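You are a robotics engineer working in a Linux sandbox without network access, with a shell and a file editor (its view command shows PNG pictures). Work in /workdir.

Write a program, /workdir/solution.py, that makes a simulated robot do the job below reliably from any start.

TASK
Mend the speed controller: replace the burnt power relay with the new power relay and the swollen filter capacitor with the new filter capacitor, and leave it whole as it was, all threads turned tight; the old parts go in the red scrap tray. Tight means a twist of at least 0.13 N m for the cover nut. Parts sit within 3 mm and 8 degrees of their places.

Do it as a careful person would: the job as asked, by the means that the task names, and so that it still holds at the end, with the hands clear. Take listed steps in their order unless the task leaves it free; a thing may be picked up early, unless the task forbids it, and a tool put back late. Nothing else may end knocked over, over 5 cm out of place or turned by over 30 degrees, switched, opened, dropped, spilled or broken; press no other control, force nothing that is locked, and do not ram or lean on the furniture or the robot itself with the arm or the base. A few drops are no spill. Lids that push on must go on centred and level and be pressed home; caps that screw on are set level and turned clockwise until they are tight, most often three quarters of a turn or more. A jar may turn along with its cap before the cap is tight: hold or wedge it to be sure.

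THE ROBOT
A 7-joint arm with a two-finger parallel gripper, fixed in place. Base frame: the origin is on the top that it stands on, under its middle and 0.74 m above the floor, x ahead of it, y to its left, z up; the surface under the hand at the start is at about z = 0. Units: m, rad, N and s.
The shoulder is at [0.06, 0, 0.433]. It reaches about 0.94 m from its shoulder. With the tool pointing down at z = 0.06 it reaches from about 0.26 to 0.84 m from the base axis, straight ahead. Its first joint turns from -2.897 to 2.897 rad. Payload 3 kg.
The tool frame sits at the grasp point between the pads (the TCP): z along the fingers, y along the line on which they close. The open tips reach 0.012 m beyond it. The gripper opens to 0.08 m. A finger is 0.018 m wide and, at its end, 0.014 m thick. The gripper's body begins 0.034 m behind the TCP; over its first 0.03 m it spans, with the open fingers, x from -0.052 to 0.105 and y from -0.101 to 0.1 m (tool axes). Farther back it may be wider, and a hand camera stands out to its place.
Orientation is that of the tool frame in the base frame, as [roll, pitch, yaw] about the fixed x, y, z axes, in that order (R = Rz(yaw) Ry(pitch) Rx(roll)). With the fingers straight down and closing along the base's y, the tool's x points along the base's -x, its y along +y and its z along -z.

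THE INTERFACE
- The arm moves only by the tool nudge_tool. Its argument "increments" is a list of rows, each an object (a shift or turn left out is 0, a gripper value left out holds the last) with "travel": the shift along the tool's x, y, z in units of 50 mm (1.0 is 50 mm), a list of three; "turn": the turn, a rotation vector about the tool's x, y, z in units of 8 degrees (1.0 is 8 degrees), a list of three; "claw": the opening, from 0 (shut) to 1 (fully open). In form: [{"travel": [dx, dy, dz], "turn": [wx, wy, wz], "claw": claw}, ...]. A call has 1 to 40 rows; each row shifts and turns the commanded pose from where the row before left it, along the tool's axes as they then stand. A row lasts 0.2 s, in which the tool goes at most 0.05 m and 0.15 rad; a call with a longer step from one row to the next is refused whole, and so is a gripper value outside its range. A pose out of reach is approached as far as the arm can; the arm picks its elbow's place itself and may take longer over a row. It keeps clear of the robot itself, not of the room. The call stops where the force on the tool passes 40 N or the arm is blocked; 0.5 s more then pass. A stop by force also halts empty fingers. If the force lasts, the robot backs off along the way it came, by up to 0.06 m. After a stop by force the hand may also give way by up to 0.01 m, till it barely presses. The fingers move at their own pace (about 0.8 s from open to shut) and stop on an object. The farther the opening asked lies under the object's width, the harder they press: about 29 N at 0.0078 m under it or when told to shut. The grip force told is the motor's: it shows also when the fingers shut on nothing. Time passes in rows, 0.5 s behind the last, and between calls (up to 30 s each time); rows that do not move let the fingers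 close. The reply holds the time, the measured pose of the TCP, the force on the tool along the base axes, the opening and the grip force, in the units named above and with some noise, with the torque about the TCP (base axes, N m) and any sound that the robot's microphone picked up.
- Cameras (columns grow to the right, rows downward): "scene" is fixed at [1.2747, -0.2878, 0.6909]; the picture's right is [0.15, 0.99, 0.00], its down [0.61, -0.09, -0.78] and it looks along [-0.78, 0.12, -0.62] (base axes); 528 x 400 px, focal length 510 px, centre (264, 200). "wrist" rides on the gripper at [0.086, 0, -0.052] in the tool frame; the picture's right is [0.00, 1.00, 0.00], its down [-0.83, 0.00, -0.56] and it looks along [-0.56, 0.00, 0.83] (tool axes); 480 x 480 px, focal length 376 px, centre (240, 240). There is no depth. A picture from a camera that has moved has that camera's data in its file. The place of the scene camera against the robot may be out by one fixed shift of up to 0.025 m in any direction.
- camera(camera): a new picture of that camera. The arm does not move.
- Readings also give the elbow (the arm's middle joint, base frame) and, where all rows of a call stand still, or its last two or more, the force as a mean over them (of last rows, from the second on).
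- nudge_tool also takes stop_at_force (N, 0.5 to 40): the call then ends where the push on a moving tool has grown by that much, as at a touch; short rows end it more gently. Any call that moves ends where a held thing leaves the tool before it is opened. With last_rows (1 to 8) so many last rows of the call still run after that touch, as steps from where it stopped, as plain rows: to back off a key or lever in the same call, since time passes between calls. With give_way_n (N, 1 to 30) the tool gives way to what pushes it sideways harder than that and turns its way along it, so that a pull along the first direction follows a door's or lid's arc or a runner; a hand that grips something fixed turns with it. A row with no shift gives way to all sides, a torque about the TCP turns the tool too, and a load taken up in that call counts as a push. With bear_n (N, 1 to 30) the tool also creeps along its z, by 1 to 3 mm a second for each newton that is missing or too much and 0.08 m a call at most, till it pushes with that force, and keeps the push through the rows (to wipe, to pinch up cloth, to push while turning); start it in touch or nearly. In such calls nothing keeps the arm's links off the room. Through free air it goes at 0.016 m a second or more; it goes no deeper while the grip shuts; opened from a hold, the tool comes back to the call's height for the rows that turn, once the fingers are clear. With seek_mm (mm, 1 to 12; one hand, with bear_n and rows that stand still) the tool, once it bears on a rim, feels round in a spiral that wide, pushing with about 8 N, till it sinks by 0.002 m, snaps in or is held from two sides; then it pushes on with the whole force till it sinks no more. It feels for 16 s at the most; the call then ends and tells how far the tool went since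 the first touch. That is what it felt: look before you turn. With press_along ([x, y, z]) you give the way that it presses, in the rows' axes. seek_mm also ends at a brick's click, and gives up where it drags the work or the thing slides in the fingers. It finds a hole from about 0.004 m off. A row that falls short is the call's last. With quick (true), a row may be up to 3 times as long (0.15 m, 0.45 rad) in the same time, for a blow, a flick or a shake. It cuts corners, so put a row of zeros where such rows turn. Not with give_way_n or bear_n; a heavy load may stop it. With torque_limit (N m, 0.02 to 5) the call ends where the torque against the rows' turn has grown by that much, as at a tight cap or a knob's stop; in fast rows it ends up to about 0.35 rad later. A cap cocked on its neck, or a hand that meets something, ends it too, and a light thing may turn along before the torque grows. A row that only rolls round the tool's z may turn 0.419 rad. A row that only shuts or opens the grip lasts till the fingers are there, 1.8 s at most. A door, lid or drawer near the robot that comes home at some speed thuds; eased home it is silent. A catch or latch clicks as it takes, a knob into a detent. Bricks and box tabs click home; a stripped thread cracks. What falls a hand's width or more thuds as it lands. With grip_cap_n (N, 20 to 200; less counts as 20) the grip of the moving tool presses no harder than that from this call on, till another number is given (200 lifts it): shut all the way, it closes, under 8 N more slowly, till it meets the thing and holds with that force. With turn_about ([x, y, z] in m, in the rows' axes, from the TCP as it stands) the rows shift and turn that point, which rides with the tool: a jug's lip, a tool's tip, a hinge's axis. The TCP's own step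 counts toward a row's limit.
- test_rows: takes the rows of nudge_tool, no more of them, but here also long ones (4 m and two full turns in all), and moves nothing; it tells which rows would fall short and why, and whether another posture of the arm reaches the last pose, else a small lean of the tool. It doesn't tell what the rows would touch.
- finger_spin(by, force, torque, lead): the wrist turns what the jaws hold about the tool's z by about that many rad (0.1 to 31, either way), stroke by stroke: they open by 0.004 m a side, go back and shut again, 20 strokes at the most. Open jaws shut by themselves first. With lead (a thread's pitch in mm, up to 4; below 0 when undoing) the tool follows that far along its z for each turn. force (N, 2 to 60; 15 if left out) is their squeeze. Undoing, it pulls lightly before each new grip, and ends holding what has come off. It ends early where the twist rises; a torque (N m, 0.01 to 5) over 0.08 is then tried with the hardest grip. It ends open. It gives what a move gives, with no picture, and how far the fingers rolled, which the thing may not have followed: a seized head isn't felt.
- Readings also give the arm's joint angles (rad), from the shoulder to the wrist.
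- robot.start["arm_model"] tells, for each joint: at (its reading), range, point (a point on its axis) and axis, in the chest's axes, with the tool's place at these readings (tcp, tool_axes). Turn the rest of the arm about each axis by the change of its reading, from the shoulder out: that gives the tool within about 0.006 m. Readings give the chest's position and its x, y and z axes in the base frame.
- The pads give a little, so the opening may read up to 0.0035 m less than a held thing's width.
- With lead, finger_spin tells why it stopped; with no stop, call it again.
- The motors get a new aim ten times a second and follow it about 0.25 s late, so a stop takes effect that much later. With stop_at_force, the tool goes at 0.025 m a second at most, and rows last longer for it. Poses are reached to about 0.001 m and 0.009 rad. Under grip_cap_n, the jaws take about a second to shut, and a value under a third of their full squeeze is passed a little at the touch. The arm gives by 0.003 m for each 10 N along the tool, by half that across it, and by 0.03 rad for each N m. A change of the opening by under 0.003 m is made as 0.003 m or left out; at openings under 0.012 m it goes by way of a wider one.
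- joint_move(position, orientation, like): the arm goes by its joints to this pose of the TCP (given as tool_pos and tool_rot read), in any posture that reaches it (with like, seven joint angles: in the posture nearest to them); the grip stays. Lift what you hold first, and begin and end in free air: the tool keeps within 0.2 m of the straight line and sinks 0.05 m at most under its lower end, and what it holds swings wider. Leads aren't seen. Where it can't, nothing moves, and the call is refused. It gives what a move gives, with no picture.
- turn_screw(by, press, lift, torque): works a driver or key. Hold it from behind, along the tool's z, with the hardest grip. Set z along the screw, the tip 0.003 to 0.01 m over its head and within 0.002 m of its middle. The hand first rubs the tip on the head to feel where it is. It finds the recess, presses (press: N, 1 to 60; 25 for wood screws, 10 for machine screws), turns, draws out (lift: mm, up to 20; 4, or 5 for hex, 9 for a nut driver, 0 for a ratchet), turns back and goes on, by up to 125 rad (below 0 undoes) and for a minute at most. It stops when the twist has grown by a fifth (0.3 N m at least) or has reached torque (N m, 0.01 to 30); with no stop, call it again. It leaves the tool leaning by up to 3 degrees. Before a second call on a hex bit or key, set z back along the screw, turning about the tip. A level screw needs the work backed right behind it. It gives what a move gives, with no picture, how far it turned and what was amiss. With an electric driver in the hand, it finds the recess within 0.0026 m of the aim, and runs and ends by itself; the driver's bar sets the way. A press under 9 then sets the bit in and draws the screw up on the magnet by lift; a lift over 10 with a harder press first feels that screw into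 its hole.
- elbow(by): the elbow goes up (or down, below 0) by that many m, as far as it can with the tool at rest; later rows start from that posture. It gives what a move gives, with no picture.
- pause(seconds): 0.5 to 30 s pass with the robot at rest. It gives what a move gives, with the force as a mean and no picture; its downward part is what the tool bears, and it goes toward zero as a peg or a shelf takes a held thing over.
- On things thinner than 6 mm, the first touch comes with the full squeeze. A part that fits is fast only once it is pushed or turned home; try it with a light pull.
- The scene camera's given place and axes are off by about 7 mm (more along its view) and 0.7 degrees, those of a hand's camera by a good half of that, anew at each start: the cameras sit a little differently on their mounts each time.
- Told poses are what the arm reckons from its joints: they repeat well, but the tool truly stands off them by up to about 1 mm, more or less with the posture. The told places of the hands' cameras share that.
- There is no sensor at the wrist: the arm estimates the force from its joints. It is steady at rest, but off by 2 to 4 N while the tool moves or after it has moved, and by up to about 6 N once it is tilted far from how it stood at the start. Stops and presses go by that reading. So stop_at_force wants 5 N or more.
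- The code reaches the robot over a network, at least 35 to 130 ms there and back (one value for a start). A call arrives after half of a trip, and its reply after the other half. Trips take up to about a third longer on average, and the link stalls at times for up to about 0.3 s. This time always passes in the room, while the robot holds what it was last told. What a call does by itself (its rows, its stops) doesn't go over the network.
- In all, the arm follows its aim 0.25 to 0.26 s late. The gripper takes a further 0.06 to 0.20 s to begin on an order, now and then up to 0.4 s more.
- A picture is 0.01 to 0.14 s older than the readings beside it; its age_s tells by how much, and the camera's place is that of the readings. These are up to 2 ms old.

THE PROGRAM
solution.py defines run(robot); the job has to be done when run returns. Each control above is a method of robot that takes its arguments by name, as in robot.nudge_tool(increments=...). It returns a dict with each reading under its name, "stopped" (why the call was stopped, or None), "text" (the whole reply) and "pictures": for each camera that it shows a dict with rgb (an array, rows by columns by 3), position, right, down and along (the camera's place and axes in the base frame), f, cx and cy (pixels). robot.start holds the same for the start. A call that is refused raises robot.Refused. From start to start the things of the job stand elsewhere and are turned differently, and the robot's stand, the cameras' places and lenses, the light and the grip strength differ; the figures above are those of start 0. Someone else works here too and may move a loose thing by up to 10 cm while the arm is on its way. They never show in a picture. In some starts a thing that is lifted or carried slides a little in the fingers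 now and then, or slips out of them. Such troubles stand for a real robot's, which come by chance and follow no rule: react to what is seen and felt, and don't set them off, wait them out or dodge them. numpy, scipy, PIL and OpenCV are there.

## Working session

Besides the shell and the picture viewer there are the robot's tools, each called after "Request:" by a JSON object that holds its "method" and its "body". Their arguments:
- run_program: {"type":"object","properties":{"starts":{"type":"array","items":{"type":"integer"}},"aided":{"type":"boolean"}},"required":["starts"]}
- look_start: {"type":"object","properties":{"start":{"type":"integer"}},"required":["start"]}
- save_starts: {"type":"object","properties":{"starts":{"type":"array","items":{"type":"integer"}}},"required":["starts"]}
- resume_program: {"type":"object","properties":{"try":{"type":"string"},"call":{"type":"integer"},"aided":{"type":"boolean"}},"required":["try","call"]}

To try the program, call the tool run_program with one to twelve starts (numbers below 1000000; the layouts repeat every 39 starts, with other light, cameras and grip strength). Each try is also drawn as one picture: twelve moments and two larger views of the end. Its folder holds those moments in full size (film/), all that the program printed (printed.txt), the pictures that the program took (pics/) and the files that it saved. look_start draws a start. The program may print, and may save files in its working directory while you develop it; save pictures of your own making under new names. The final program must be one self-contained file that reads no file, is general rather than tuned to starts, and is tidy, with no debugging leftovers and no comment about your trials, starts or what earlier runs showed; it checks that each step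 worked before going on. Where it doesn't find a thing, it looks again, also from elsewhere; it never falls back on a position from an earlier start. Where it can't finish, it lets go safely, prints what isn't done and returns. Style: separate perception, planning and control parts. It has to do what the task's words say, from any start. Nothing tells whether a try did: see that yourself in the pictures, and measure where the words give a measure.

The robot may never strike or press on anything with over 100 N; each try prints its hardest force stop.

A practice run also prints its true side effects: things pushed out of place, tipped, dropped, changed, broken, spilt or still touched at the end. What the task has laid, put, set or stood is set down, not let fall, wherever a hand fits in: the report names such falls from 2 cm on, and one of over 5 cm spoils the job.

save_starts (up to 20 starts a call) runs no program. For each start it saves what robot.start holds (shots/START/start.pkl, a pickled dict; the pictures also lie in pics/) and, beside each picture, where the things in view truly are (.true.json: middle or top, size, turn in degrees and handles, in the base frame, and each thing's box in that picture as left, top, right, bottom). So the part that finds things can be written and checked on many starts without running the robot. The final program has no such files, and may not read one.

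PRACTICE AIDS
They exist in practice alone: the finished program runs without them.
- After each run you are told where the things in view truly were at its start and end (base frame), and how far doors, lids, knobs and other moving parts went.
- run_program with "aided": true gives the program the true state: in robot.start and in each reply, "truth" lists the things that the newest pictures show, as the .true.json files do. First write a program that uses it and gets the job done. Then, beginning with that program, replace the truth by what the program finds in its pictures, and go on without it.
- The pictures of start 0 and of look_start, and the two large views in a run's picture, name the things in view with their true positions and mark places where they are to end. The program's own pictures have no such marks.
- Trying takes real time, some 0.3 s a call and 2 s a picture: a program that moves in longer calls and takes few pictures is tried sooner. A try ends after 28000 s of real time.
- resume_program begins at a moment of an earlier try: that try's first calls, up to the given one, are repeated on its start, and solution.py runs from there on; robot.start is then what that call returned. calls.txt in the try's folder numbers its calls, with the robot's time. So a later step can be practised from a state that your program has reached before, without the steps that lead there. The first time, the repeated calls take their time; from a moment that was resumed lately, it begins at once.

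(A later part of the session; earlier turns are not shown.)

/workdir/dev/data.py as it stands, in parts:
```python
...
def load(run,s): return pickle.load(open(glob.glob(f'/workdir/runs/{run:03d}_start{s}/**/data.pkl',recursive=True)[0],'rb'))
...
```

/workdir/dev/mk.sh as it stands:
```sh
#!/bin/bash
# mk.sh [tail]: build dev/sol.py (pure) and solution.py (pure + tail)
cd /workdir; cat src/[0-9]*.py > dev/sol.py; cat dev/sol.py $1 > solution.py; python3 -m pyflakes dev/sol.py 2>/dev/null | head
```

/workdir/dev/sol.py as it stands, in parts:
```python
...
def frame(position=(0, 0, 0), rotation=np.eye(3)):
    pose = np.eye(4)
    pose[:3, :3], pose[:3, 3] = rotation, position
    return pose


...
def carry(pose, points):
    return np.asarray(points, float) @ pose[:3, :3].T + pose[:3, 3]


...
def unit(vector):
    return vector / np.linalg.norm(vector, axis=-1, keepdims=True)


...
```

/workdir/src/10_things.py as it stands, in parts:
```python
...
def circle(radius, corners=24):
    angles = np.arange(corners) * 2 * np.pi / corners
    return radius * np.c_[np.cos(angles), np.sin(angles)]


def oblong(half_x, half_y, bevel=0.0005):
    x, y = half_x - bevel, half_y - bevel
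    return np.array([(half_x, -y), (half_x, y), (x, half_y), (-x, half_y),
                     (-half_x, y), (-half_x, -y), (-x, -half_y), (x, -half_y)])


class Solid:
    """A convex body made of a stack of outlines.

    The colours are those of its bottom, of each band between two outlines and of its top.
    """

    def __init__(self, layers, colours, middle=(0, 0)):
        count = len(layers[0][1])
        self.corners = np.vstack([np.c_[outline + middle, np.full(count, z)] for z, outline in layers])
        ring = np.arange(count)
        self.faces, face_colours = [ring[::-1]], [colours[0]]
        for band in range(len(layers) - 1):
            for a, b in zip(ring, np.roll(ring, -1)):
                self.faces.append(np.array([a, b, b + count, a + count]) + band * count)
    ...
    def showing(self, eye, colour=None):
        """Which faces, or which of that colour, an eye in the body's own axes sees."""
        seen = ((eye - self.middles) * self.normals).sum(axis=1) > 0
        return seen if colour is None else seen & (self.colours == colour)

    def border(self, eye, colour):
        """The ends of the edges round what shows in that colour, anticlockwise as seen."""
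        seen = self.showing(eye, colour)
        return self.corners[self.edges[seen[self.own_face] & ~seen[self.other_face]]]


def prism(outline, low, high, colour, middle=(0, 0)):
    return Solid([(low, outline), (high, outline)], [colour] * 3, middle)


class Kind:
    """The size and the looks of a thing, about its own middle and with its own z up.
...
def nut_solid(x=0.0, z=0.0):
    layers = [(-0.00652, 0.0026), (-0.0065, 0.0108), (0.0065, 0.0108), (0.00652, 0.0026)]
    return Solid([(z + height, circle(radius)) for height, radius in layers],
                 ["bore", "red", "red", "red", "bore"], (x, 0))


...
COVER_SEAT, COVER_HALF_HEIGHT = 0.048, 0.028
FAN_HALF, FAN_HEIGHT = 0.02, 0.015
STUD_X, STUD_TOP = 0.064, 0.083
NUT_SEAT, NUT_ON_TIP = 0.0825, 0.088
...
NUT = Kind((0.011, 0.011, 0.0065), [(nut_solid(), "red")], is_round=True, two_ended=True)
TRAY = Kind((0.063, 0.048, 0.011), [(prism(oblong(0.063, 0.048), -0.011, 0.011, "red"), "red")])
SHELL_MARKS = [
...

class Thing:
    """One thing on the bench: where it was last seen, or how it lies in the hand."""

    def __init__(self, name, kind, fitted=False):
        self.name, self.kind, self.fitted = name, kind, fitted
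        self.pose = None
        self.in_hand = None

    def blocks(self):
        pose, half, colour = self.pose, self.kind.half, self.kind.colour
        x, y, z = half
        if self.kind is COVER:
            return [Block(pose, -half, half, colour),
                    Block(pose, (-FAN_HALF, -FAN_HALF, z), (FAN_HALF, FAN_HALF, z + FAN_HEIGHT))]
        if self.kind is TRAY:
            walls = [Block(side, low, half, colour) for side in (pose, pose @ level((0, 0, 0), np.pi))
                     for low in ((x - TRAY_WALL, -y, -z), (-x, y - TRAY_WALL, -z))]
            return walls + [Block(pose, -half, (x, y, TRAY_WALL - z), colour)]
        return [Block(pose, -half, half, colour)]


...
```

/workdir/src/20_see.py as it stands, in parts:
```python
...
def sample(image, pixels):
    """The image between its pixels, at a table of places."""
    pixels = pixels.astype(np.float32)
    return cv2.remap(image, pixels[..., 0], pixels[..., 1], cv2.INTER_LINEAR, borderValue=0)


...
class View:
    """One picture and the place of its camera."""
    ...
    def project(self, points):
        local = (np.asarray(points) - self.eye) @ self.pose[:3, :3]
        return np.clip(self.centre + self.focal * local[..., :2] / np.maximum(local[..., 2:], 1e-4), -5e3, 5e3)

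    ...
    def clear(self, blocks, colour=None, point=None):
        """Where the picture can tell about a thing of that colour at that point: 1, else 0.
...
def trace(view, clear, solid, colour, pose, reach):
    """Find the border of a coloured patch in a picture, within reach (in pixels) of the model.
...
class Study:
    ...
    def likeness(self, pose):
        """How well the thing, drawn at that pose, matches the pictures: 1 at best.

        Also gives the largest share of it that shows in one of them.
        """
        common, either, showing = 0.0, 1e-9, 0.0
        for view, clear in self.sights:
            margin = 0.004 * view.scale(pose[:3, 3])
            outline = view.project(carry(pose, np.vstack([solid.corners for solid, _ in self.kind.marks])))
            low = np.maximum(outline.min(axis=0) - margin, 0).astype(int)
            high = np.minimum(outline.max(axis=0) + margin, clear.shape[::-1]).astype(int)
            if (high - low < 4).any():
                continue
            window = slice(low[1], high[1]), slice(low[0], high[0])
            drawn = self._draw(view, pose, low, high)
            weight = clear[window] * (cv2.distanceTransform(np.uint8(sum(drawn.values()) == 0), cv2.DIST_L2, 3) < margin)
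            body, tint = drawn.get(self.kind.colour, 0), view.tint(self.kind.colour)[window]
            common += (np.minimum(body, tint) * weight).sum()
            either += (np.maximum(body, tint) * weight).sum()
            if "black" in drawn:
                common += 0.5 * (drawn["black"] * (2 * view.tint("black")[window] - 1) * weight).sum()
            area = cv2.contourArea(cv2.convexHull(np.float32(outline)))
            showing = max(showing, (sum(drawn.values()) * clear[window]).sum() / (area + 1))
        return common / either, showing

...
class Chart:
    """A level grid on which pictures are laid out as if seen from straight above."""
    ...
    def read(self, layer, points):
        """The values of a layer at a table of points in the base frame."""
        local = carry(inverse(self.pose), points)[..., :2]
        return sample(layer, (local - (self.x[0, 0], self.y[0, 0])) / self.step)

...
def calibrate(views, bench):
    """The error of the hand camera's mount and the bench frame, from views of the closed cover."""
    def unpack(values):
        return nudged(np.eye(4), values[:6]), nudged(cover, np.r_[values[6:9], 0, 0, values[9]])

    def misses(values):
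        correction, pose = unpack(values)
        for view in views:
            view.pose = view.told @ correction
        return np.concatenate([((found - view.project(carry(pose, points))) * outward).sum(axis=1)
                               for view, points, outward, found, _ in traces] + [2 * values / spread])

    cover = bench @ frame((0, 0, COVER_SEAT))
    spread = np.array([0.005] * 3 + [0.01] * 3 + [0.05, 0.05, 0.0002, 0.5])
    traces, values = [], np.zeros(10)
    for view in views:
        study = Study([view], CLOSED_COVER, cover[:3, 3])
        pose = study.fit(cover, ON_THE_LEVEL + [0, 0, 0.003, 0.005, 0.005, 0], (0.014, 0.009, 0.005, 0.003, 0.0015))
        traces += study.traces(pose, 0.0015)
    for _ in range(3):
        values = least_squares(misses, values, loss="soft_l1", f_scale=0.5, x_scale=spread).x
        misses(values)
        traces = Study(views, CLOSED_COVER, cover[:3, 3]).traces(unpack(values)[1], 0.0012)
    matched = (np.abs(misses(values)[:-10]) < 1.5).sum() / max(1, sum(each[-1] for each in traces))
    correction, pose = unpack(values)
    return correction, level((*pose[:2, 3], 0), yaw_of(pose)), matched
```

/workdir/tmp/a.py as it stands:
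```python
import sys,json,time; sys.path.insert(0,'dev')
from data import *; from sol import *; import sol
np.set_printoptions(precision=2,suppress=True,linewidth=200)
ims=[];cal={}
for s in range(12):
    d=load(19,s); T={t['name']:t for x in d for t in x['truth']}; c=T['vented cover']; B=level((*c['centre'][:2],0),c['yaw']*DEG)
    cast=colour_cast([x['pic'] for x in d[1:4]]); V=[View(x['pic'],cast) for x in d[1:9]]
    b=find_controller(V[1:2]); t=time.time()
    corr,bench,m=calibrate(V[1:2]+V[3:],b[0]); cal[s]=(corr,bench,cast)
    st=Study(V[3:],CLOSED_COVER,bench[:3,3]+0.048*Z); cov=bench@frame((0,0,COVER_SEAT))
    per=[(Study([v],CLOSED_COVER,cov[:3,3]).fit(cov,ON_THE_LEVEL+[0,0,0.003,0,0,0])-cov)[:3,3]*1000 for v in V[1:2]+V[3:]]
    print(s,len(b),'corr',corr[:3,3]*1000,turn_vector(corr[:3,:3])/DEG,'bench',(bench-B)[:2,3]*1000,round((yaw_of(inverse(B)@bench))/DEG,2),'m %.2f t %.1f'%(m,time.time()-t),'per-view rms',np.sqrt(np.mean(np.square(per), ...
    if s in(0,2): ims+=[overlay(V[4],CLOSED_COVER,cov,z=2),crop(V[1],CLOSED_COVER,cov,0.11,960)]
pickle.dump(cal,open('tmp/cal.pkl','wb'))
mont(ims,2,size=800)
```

View /workdir/tmp/m1.png

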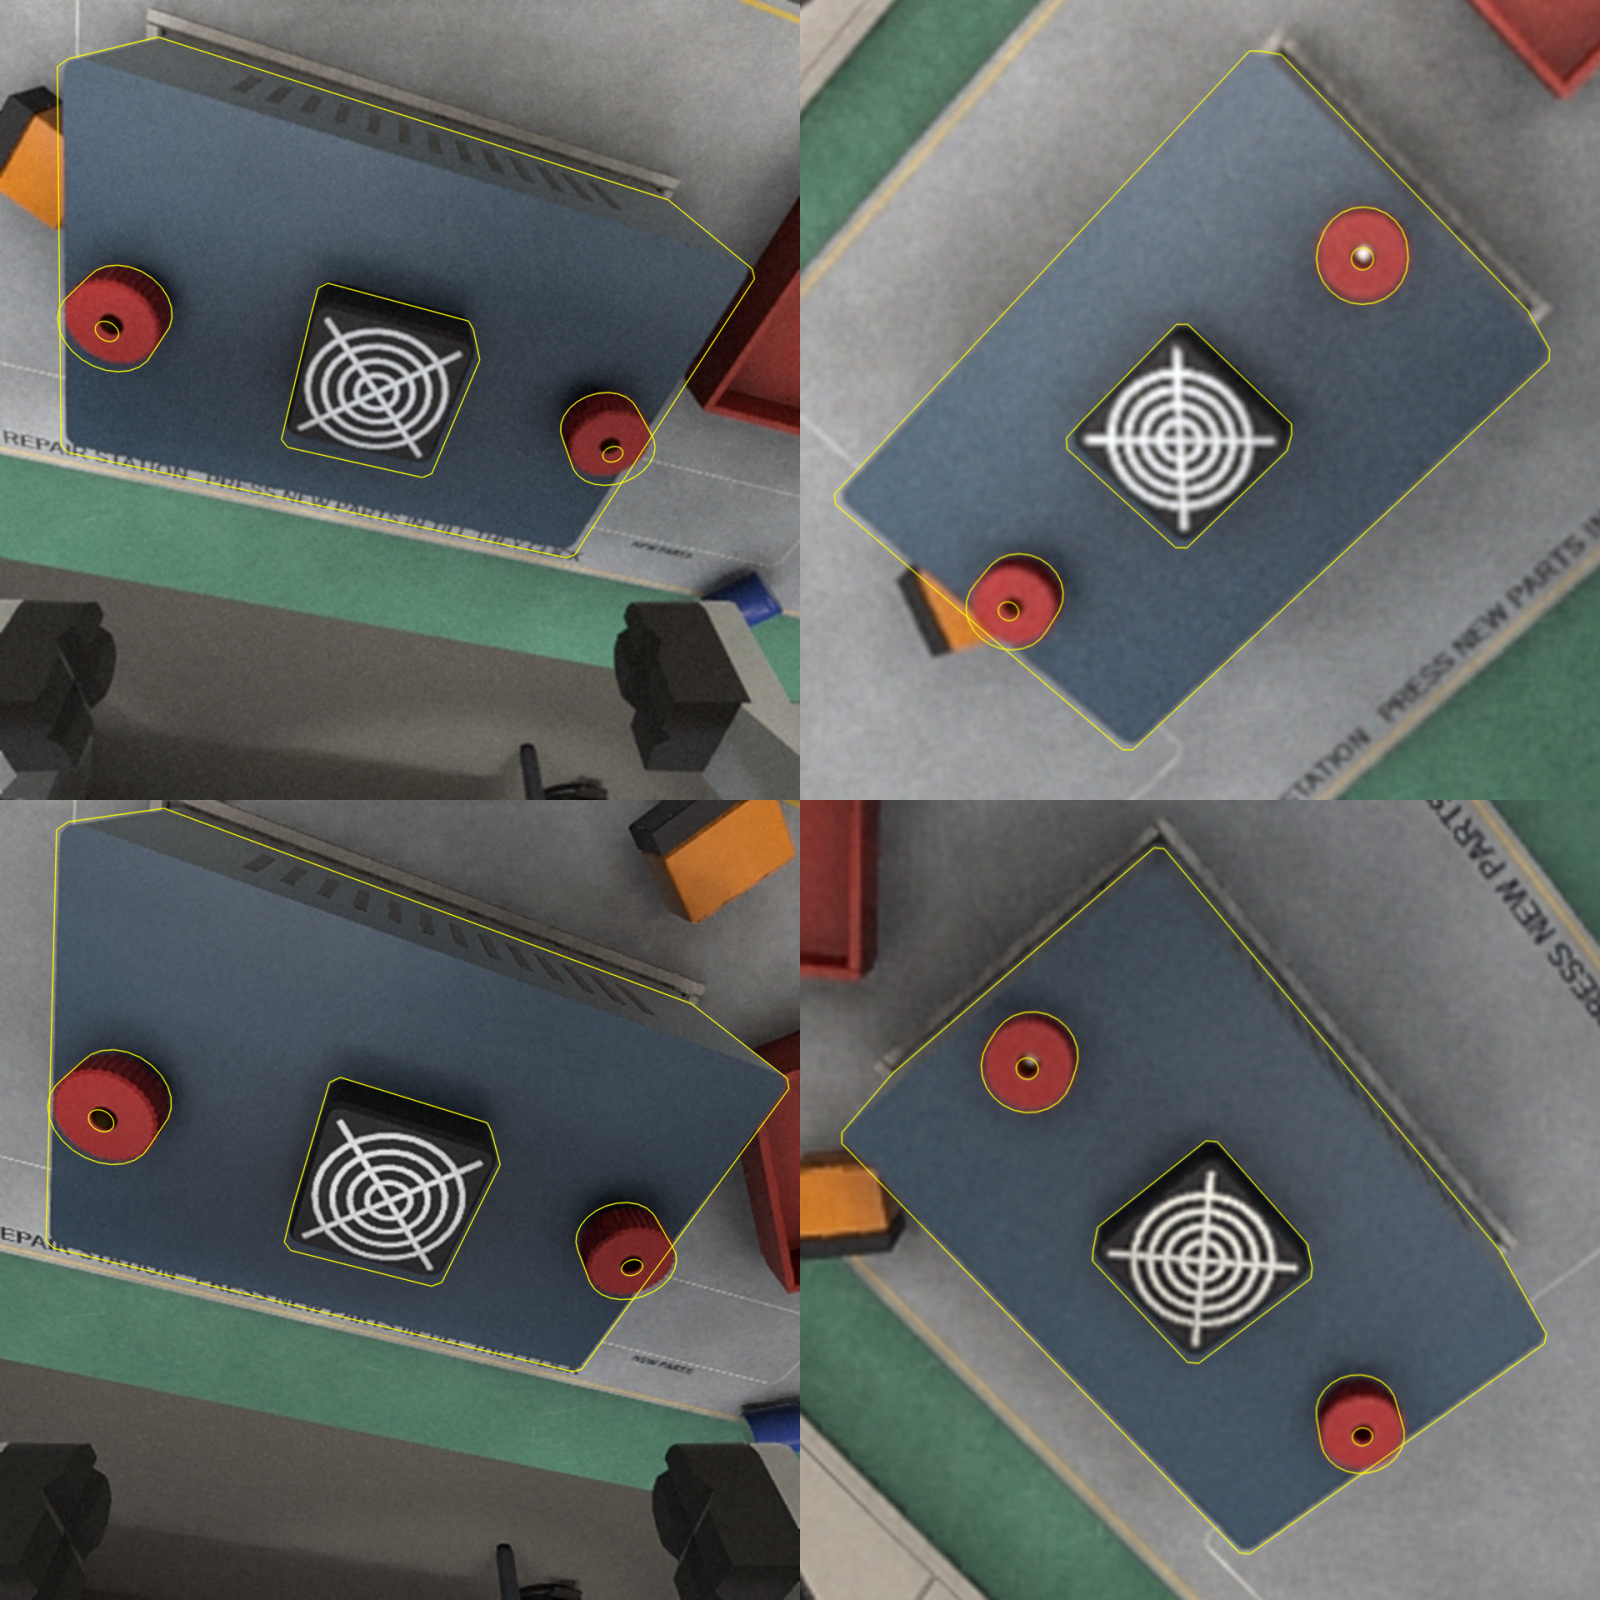

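```bash
cd /workdir; python3 - <<'E'
s=open('src/10_things.py').read()
s=s.replace('''    The colours are those of its bottom, of each band between two outlines and of its top.
''','''    The colours are those of its bottom, of each band between two outlines and of its top.
    "vague" stands for faces whose colour depends too much on the light to be of use.
''')
s=s.replace('''        return self.corners[self.edges[seen[self.own_face] & ~seen[self.other_face]]]''','''        beyond = ~seen & ~self.showing(eye, "vague")
        return self.corners[self.edges[seen[self.own_face] & beyond[self.other_face]]]''')
s=s.replace('''def prism(outline, low, high, colour, middle=(0, 0)):
    return Solid([(low, outline), (high, outline)], [colour] * 3, middle)
''','''def prism(outline, low, high, colour, middle=(0, 0), sides=None):
    """A mark: an upright prism and its colour."""
    return Solid([(low, outline), (high, outline)], [colour, sides or colour, colour], middle), colour
''')
a=s.index('TRAY = Kind'); b=s.index('class Thing:')
s=s[:a]+'''TRAY = Kind((0.063, 0.048, 0.011), [prism(oblong(0.063, 0.048), -0.011, 0.011, "red")])
SHELL_MARKS = [
    prism(oblong(0.08, 0.052, 0.002), -COVER_HALF_HEIGHT, COVER_HALF_HEIGHT, "slate", sides="vague"),
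    prism(oblong(FAN_HALF, FAN_HALF, 0.002), COVER_HALF_HEIGHT, COVER_HALF_HEIGHT + FAN_HEIGHT, "not slate",
          sides="vague")]
COVER = Kind((0.08, 0.052, COVER_HALF_HEIGHT), SHELL_MARKS + [
    prism(circle(0.0035), COVER_HALF_HEIGHT - 0.0001, COVER_HALF_HEIGHT, "not slate", (x, 0))
    for x in (STUD_X, -STUD_X)])
CLOSED_COVER = Kind(COVER.half, SHELL_MARKS + [(nut_solid(x, NUT_SEAT - COVER_SEAT), "red") for x in (STUD_X, -STUD_X)])


'''+s[b:]
open('src/10_things.py','w').write(s)
s=open('src/20_see.py').read()
s=s.replace("spread = np.array([0.005] * 3 + [0.01] * 3","spread = np.array([0.006, 0.006, 0.01] + [0.01] * 3")
s=s.replace("ON_THE_LEVEL + [0, 0, 0.003, 0.005, 0.005, 0], (0.014, 0.009, 0.005, 0.003, 0.0015)","ON_THE_LEVEL + [0, 0, 0.01, 0.005, 0.005, 0], (0.016, 0.012, 0.008, 0.005, 0.003, 0.0015)")
s=s.replace('''            weight = clear[window] * (cv2''','''            weight = clear[window] * (1 - drawn.get("vague", 0))
            weight *= (cv2''')
s=s.replace("weight *= (cv2.distanceTransform(np.uint8(sum(drawn.values()) == 0), cv2.DIST_L2, 3) < margin)","weight *= cv2.distanceTransform(np.uint8(sum(drawn.values()) == 0), cv2.DIST_L2, 3) < margin")
open('src/20_see.py','w').write(s)
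E
dev/mk.sh; python3 tmp/a.py
```

```text
0 1 corr [ 5.42 -0.71  5.63] [0.2  0.08 0.13] bench [0.92 1.21] -0.32 m 0.74 t 0.5 per-view rms [0.15 0.1  3.43]
1 1 corr [-2.34  1.89 -6.33] [ 0.04 -0.05  0.01] bench [-0.02 -0.38] -0.16 m 0.75 t 0.5 per-view rms [0.09 0.11 2.23]
2 1 corr [ 3.22 -2.61 12.52] [ 0.1  -0.15  0.1 ] bench [-0.17  0.47] -0.23 m 0.69 t 0.5 per-view rms [0.28 0.17 0.46]
3 1 corr [ 0.7  -2.54  5.43] [-0.19  0.02  0.36] bench [ 1.45 -0.37] -0.03 m 0.73 t 0.6 per-view rms [0.13 0.08 0.53]
4 1 corr [2.4  1.3  7.62] [-0.45 -0.04 -0.08] bench [0.7  0.37] 0.02 m 0.72 t 0.5 per-view rms [0.16 0.1  0.2 ]
5 1 corr [ 0.59 -7.85 -6.69] [-0.04 -0.62 -0.08] bench [-0.07 -1.01] -0.16 m 0.78 t 0.5 per-view rms [0.09 0.05 0.45]
6 1 corr [ 1.84 -1.91 -6.94] [-0.07 -0.15  0.66] bench [-0.78 -0.65] -0.29 m 0.72 t 0.5 per-view rms [0.12 0.1  1.9 ]
7 1 corr [-0.49  2.38 -1.82] [ 0.25 -0.14  0.09] bench [ 0.11 -0.03] -0.04 m 0.76 t 0.5 per-view rms [0.08 0.07 0.74]
8 1 corr [-2.01  4.59 11.  ] [-0.51 -0.62  0.14] bench [-0.78  0.98] -0.01 m 0.73 t 0.8 per-view rms [0.12 0.13 0.14]
9 1 corr [ 1.58 -0.8  -0.05] [0.27 0.41 0.49] bench [-1.13 -0.52] -0.08 m 0.76 t 0.5 per-view rms [0.1  0.07 0.64]
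10 1 corr [2.42 0.24 3.53] [ 0.05 -0.3  -0.24] bench [0.25 1.04] -0.05 m 0.72 t 0.6 per-view rms [0.12 0.09 0.27]
11 1 corr [ 2.1  -4.83 -1.45] [-0.01 -0.37  0.22] bench [-0.27 -0.77] -0.4 m 0.75 t 0.6 per-view rms [0.18 0.14 1.27]
```

View /workdir/tmp/m1.png

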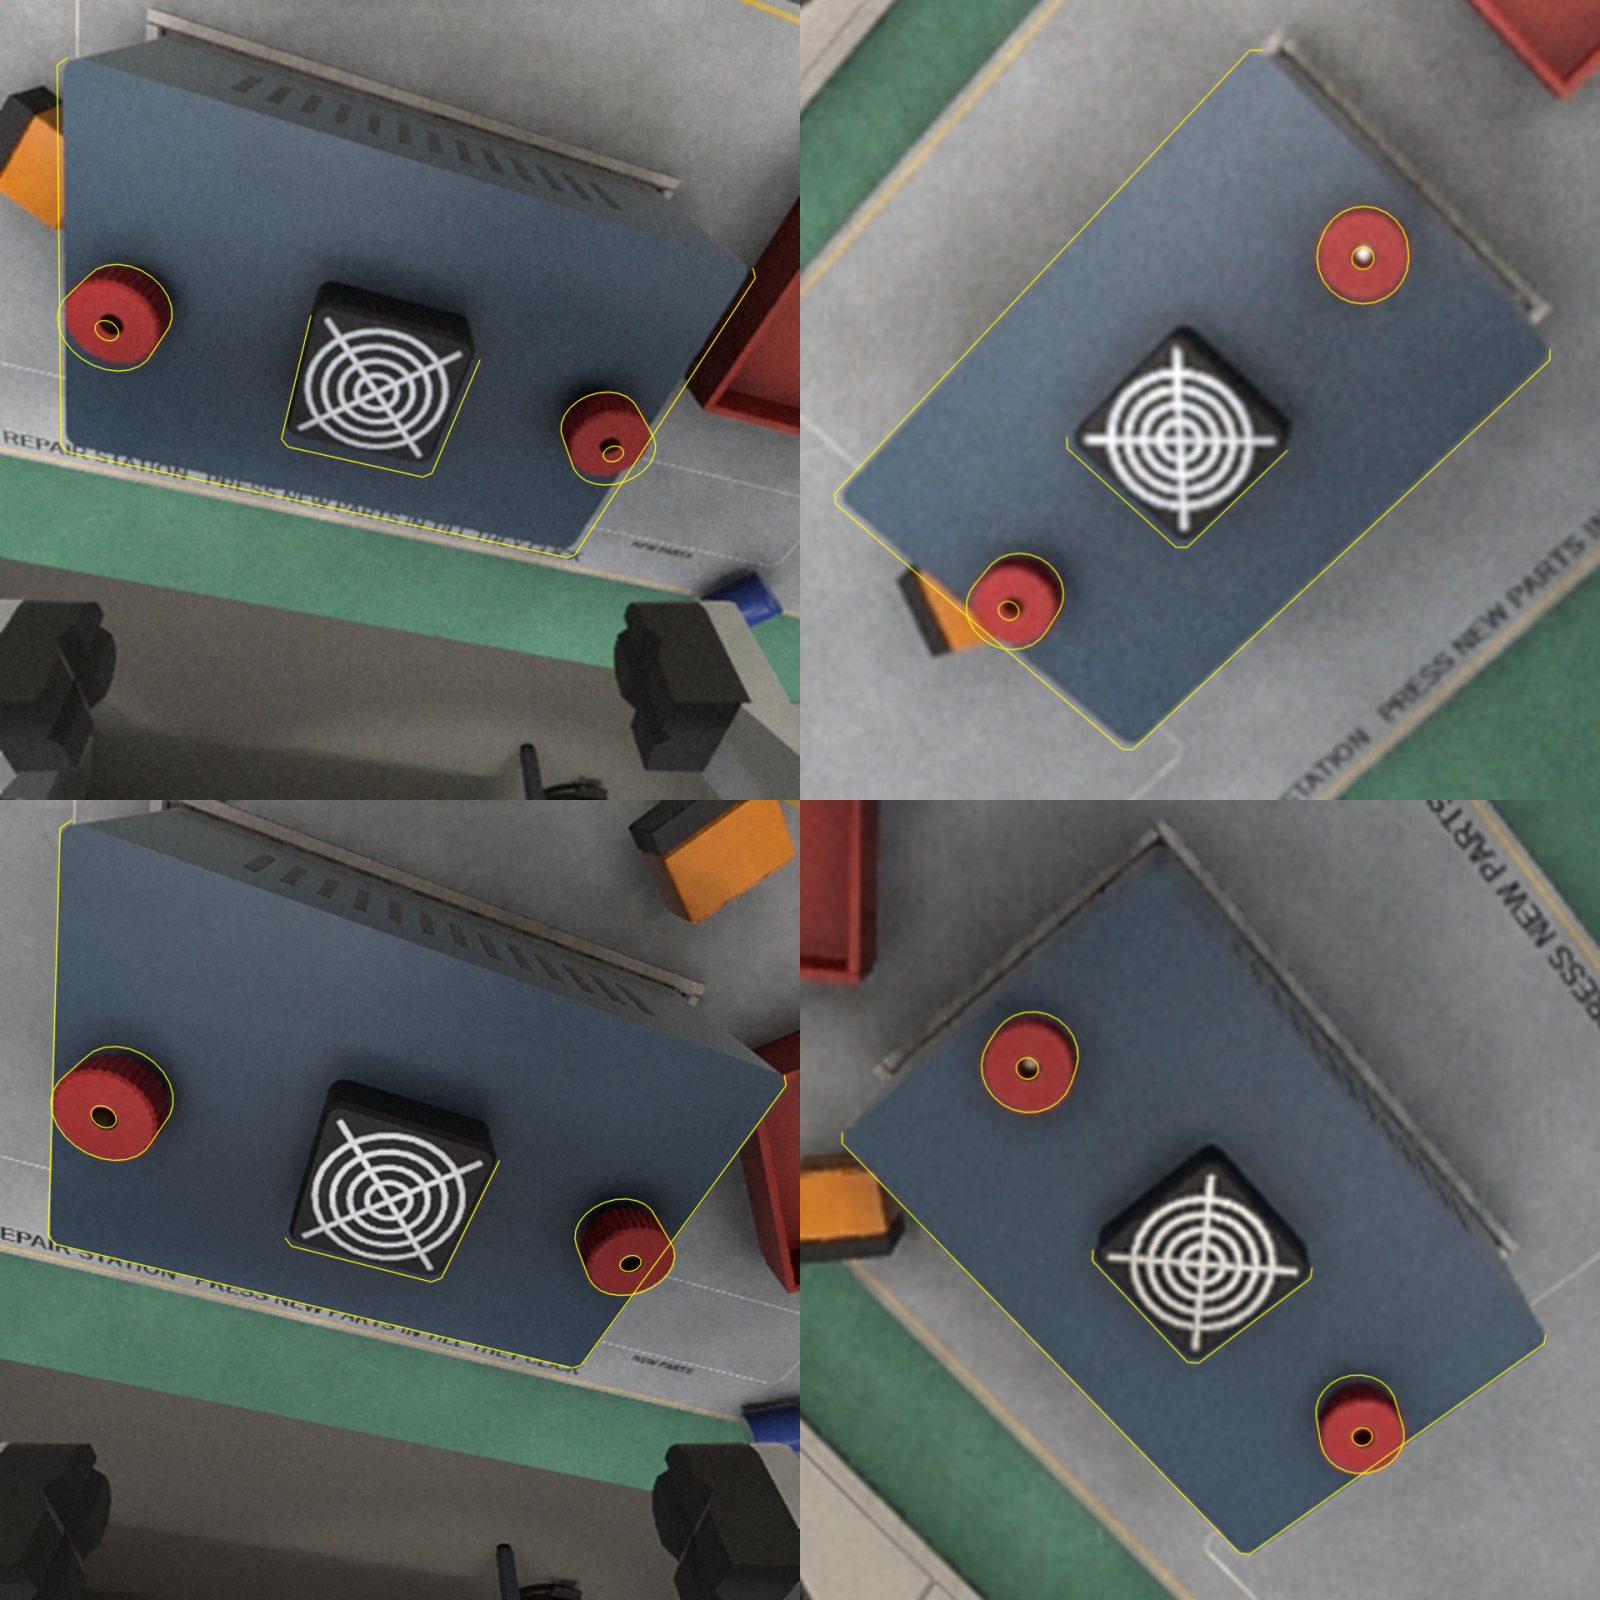

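```bash
cd /workdir; python3 - <<'E'
s=open('src/20_see.py').read()
s=s.replace("np.r_[values[6:9], 0, 0, values[9]]","np.r_[values[6:8], 0, 0, 0, values[8]]")
s=s.replace("[0.05, 0.05, 0.0002, 0.5])","[0.05, 0.05, 0.5])").replace("[], np.zeros(10)","[], np.zeros(9)").replace("[:-10]","[:-9]")
open('src/20_see.py','w').write(s)
E
dev/mk.sh; sed -i 's/calibrate(V\[1:2\]+V\[3:\],b\[0\])/calibrate(V[3:],b[0])/' tmp/a.py; python3 tmp/a.py; cat > tmp/b.py <<'E'
import sys,json,time; sys.path.insert(0,'dev')
from data import *; from sol import *; import sol
np.set_printoptions(precision=2,suppress=True,linewidth=200)
cal=pickle.load(open('tmp/cal.pkl','rb'))
def inout(view,kind,pose,rows):
    for k,(solid,colour) in enumerate(kind.marks):
        P,n,f,_=trace(view,view.clear([]),solid,colour,pose,4)
        if not len(P): continue
        W=carry(pose,P); m=((f-view.project(W))*n).sum(1)
        d=lambda D:((view.project(carry(pose,P+1e-3*D))-view.project(W))*n).sum(1)
        c=solid.corners.mean(0); r=P-c; r[:,2]=0; rad=np.linalg.norm(r,axis=1)
        if k>=2: grp=np.where(rad<0.005,'bore',np.where(P[:,2]>c[2]+0.006,'nut top',np.where(P[:,2]<c[2]-0.006,'nut bot','nut side'))); D=unit(r)
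        else:
            h=solid.corners.max(0); isx=np.abs(r[:,0])/h[0]>np.abs(r[:,1])/h[1]; grp=np.where(isx,['cov x','fan x'][k],['cov y','fan y'][k]); D=np.where(isx[:,None],X,Y)*np.sign(r)
        for g,a,b,c in zip(grp,m,d(D),d(Z)): rows.setdefault(g,[]).append((a,b,c))
rows={}; acc=0
for s in range(12):
    d=load(19,s); corr,bench,cast=cal[s]; cov=bench@frame((0,0,COVER_SEAT))
    for x in d[4:9]:
        v=View(x['pic'],cast,corr); inout(v,CLOSED_COVER,cov,rows)
        ch=Chart(bench,(-.025,.025),(-.025,.025),0.0001); im=sample(v.rgb,v.project(ch.points+0.0905*Z)); acc=acc+im/60
for g,r in sorted(rows.items()):
    r=np.array(r); o=least_squares(lambda p:r[:,0]-r[:,1:]@p,[0,0],loss='soft_l1',f_scale=0.4); print(g,len(r),'dr,dz',o.x,'mad',np.median(np.abs(o.fun)).round(2))
g=acc.mean(2); pr=(g[250,250:]+g[250,250:0:-1]+g[250:,250]+g[250:0:-1,250])/4; th=(pr.max()+pr.min())/2
print('ring edges',np.nonzero(np.diff(pr>th))[0]*0.1)
E
python3 tmp/b.py
```

```text
0 1 corr [5.1  0.94 2.86] [0.12 0.19 0.03] bench [0.94 1.21] -0.19 m 0.72 t 0.5 per-view rms [0.28 2.42 0.88]
1 1 corr [-2.26  0.9  -4.6 ] [ 0.11 -0.07 -0.05] bench [-0.02 -0.38] -0.12 m 0.73 t 0.5 per-view rms [0.19 1.19 1.46]
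2 1 corr [ 3.12 -2.71 12.29] [ 0.01 -0.12  0.08] bench [-0.17  0.48] -0.2 m 0.67 t 0.5 per-view rms [0.23 0.97 4.21]
3 1 corr [ 1.   -2.69  5.82] [-0.16 -0.08  0.36] bench [ 1.47 -0.38] -0.06 m 0.71 t 0.5 per-view rms [0.23 0.62 2.29]
4 1 corr [2.23 1.31 7.64] [-0.45  0.02 -0.13] bench [0.69 0.37] 0.1 m 0.70 t 0.5 per-view rms [1.51 0.98 3.12]
5 1 corr [ 0.5  -7.81 -6.51] [ 0.02 -0.6  -0.13] bench [-0.07 -1.  ] -0.1 m 0.76 t 0.5 per-view rms [1.92 3.06 1.79]
6 1 corr [ 1.75 -2.62 -5.59] [ 0.01 -0.12  0.65] bench [-0.78 -0.63] -0.27 m 0.70 t 0.5 per-view rms [0.22 1.22 1.45]
7 1 corr [-0.8   2.18 -1.32] [ 0.3  -0.04  0.01] bench [ 0.1  -0.02] 0.07 m 0.75 t 0.4 per-view rms [0.1  0.71 0.31]
8 1 corr [-2.48  4.69 10.98] [-0.47 -0.46  0.12] bench [-0.82  0.99] 0.08 m 0.71 t 0.5 per-view rms [0.44 3.75 3.39]
9 1 corr [ 1.61 -0.97  0.29] [0.3  0.4  0.48] bench [-1.13 -0.52] -0.07 m 0.73 t 0.5 per-view rms [0.46 1.85 0.3 ]
10 1 corr [2.06 0.35 3.52] [ 0.1  -0.18 -0.26] bench [0.23 1.05] 0.03 m 0.70 t 0.5 per-view rms [0.11 0.16 1.68]
11 1 corr [ 1.94 -5.23 -0.62] [ 0.05 -0.32  0.16] bench [-0.29 -0.77] -0.34 m 0.74 t 0.5 per-view rms [0.99 1.62 0.3 ]
bore 1884 dr,dz [-0.14  0.56] mad 0.65
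cov x 2958 dr,dz [-0.    0.25] mad 0.25
cov y 5707 dr,dz [-0.01  0.31] mad 0.18
fan x 2589 dr,dz [ 0.14 -2.19] mad 0.39
fan y 2524 dr,dz [ 0.12 -2.26] mad 0.33
nut bot 3576 dr,dz [-0.14  3.36] mad 0.34
nut side 1705 dr,dz [0.1  0.06] mad 0.29
nut top 4617 dr,dz [ 0.17 -0.41] mad 0.26
ring edges [ 1.3  4.2  5.7  8.2  9.7 12.2 13.7 16.2 17.7]
```

```bash
cd /workdir; python3 - <<'E'
s=open('src/10_things.py').read()
s=s.replace("layers = [(-0.00652, 0.0026), (-0.0065, 0.0108), (0.0065, 0.0108), (0.00652, 0.0026)]","layers = [(-0.00352, 0.0025), (-0.0035, 0.0109), (0.0065, 0.0109), (0.00652, 0.0025)]")
s=s.replace("COVER_HALF_HEIGHT + FAN_HEIGHT, \"not slate\",","COVER_HALF_HEIGHT + 0.0125, \"not slate\",")
open('src/10_things.py','w').write(s)
E
dev/mk.sh; sed -i 's/for v in V\[1:2\]+V\[3:\]\]/for v in V[3:]]/; s/    st=Study(V/    V[1].pose=V[1].told@corr; st=Study(V/' tmp/a.py; sed -i 's/P\[:,2\]>c\[2\]+0.006/P[:,2]>c[2]+0.0048/; s/P\[:,2\]<c\[2\]-0.006/P[:,2]<c[2]-0.0048/' tmp/b.py; python3 tmp/a.py; python3 tmp/b.py
```

```text
0 1 corr [4.91 0.62 3.06] [0.05 0.24 0.  ] bench [0.94 1.2 ] -0.1 m 0.92 t 0.4 per-view rms [0.07 0.06 0.1 ]
1 1 corr [-2.62  0.39 -4.4 ] [ 0.    0.02 -0.05] bench [-0.01 -0.37] -0.04 m 0.94 t 0.4 per-view rms [0.09 0.12 0.15]
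2 1 corr [ 2.96 -3.14 12.52] [-0.06 -0.08  0.05] bench [-0.21  0.46] -0.1 m 0.94 t 0.4 per-view rms [0.1  0.06 0.13]
3 1 corr [ 0.75 -3.15  6.02] [-0.24 -0.02  0.32] bench [ 1.45 -0.41] 0.05 m 0.94 t 0.5 per-view rms [0.08 0.06 0.16]
4 1 corr [2.48 0.84 7.9 ] [-0.53 -0.05 -0.15] bench [0.66 0.37] 0.01 m 0.92 t 0.5 per-view rms [0.12 0.09 0.17]
5 1 corr [ 0.36 -8.05 -6.25] [-0.01 -0.56 -0.16] bench [-0.07 -1.  ] -0.04 m 0.96 t 0.5 per-view rms [0.08 0.05 0.21]
6 1 corr [ 1.55 -2.99 -5.39] [-0.06 -0.07  0.66] bench [-0.81 -0.62] -0.21 m 0.92 t 0.5 per-view rms [0.14 0.13 0.23]
7 1 corr [-1.06  1.86 -1.1 ] [0.25 0.03 0.  ] bench [ 0.1  -0.01] 0.14 m 0.94 t 0.5 per-view rms [0.05 0.08 0.08]
8 1 corr [-2.69  4.18 11.22] [-0.56 -0.4   0.06] bench [-0.84  0.99] 0.21 m 0.94 t 0.5 per-view rms [0.06 0.1  0.1 ]
9 1 corr [ 1.32 -1.36  0.49] [0.23 0.47 0.48] bench [-1.14 -0.54] -0.0 m 0.95 t 0.6 per-view rms [0.11 0.06 0.19]
10 1 corr [ 1.87 -0.08  3.76] [ 0.02 -0.14 -0.3 ] bench [0.2  1.02] 0.12 m 0.94 t 0.4 per-view rms [0.12 0.07 0.23]
11 1 corr [ 1.71 -5.49 -0.4 ] [ 0.01 -0.26  0.1 ] bench [-0.3  -0.75] -0.22 m 0.92 t 0.5 per-view rms [0.19 0.13 0.12]
bore 1862 dr,dz [-0.05  0.2 ] mad 0.6
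cov x 2958 dr,dz [-0.    0.01] mad 0.23
cov y 5708 dr,dz [ 0.04 -0.05] mad 0.17
fan x 2582 dr,dz [ 0.12 -0.09] mad 0.33
fan y 2511 dr,dz [ 0.11 -0.17] mad 0.3
nut bot 3903 dr,dz [-0.06  0.53] mad 0.25
nut side 1383 dr,dz [0.05 0.02] mad 0.24
nut top 4622 dr,dz [ 0.04 -0.67] mad 0.24
ring edges [ 1.2  4.2  5.7  8.2  9.7 12.2 13.7 16.2 17.7]
```

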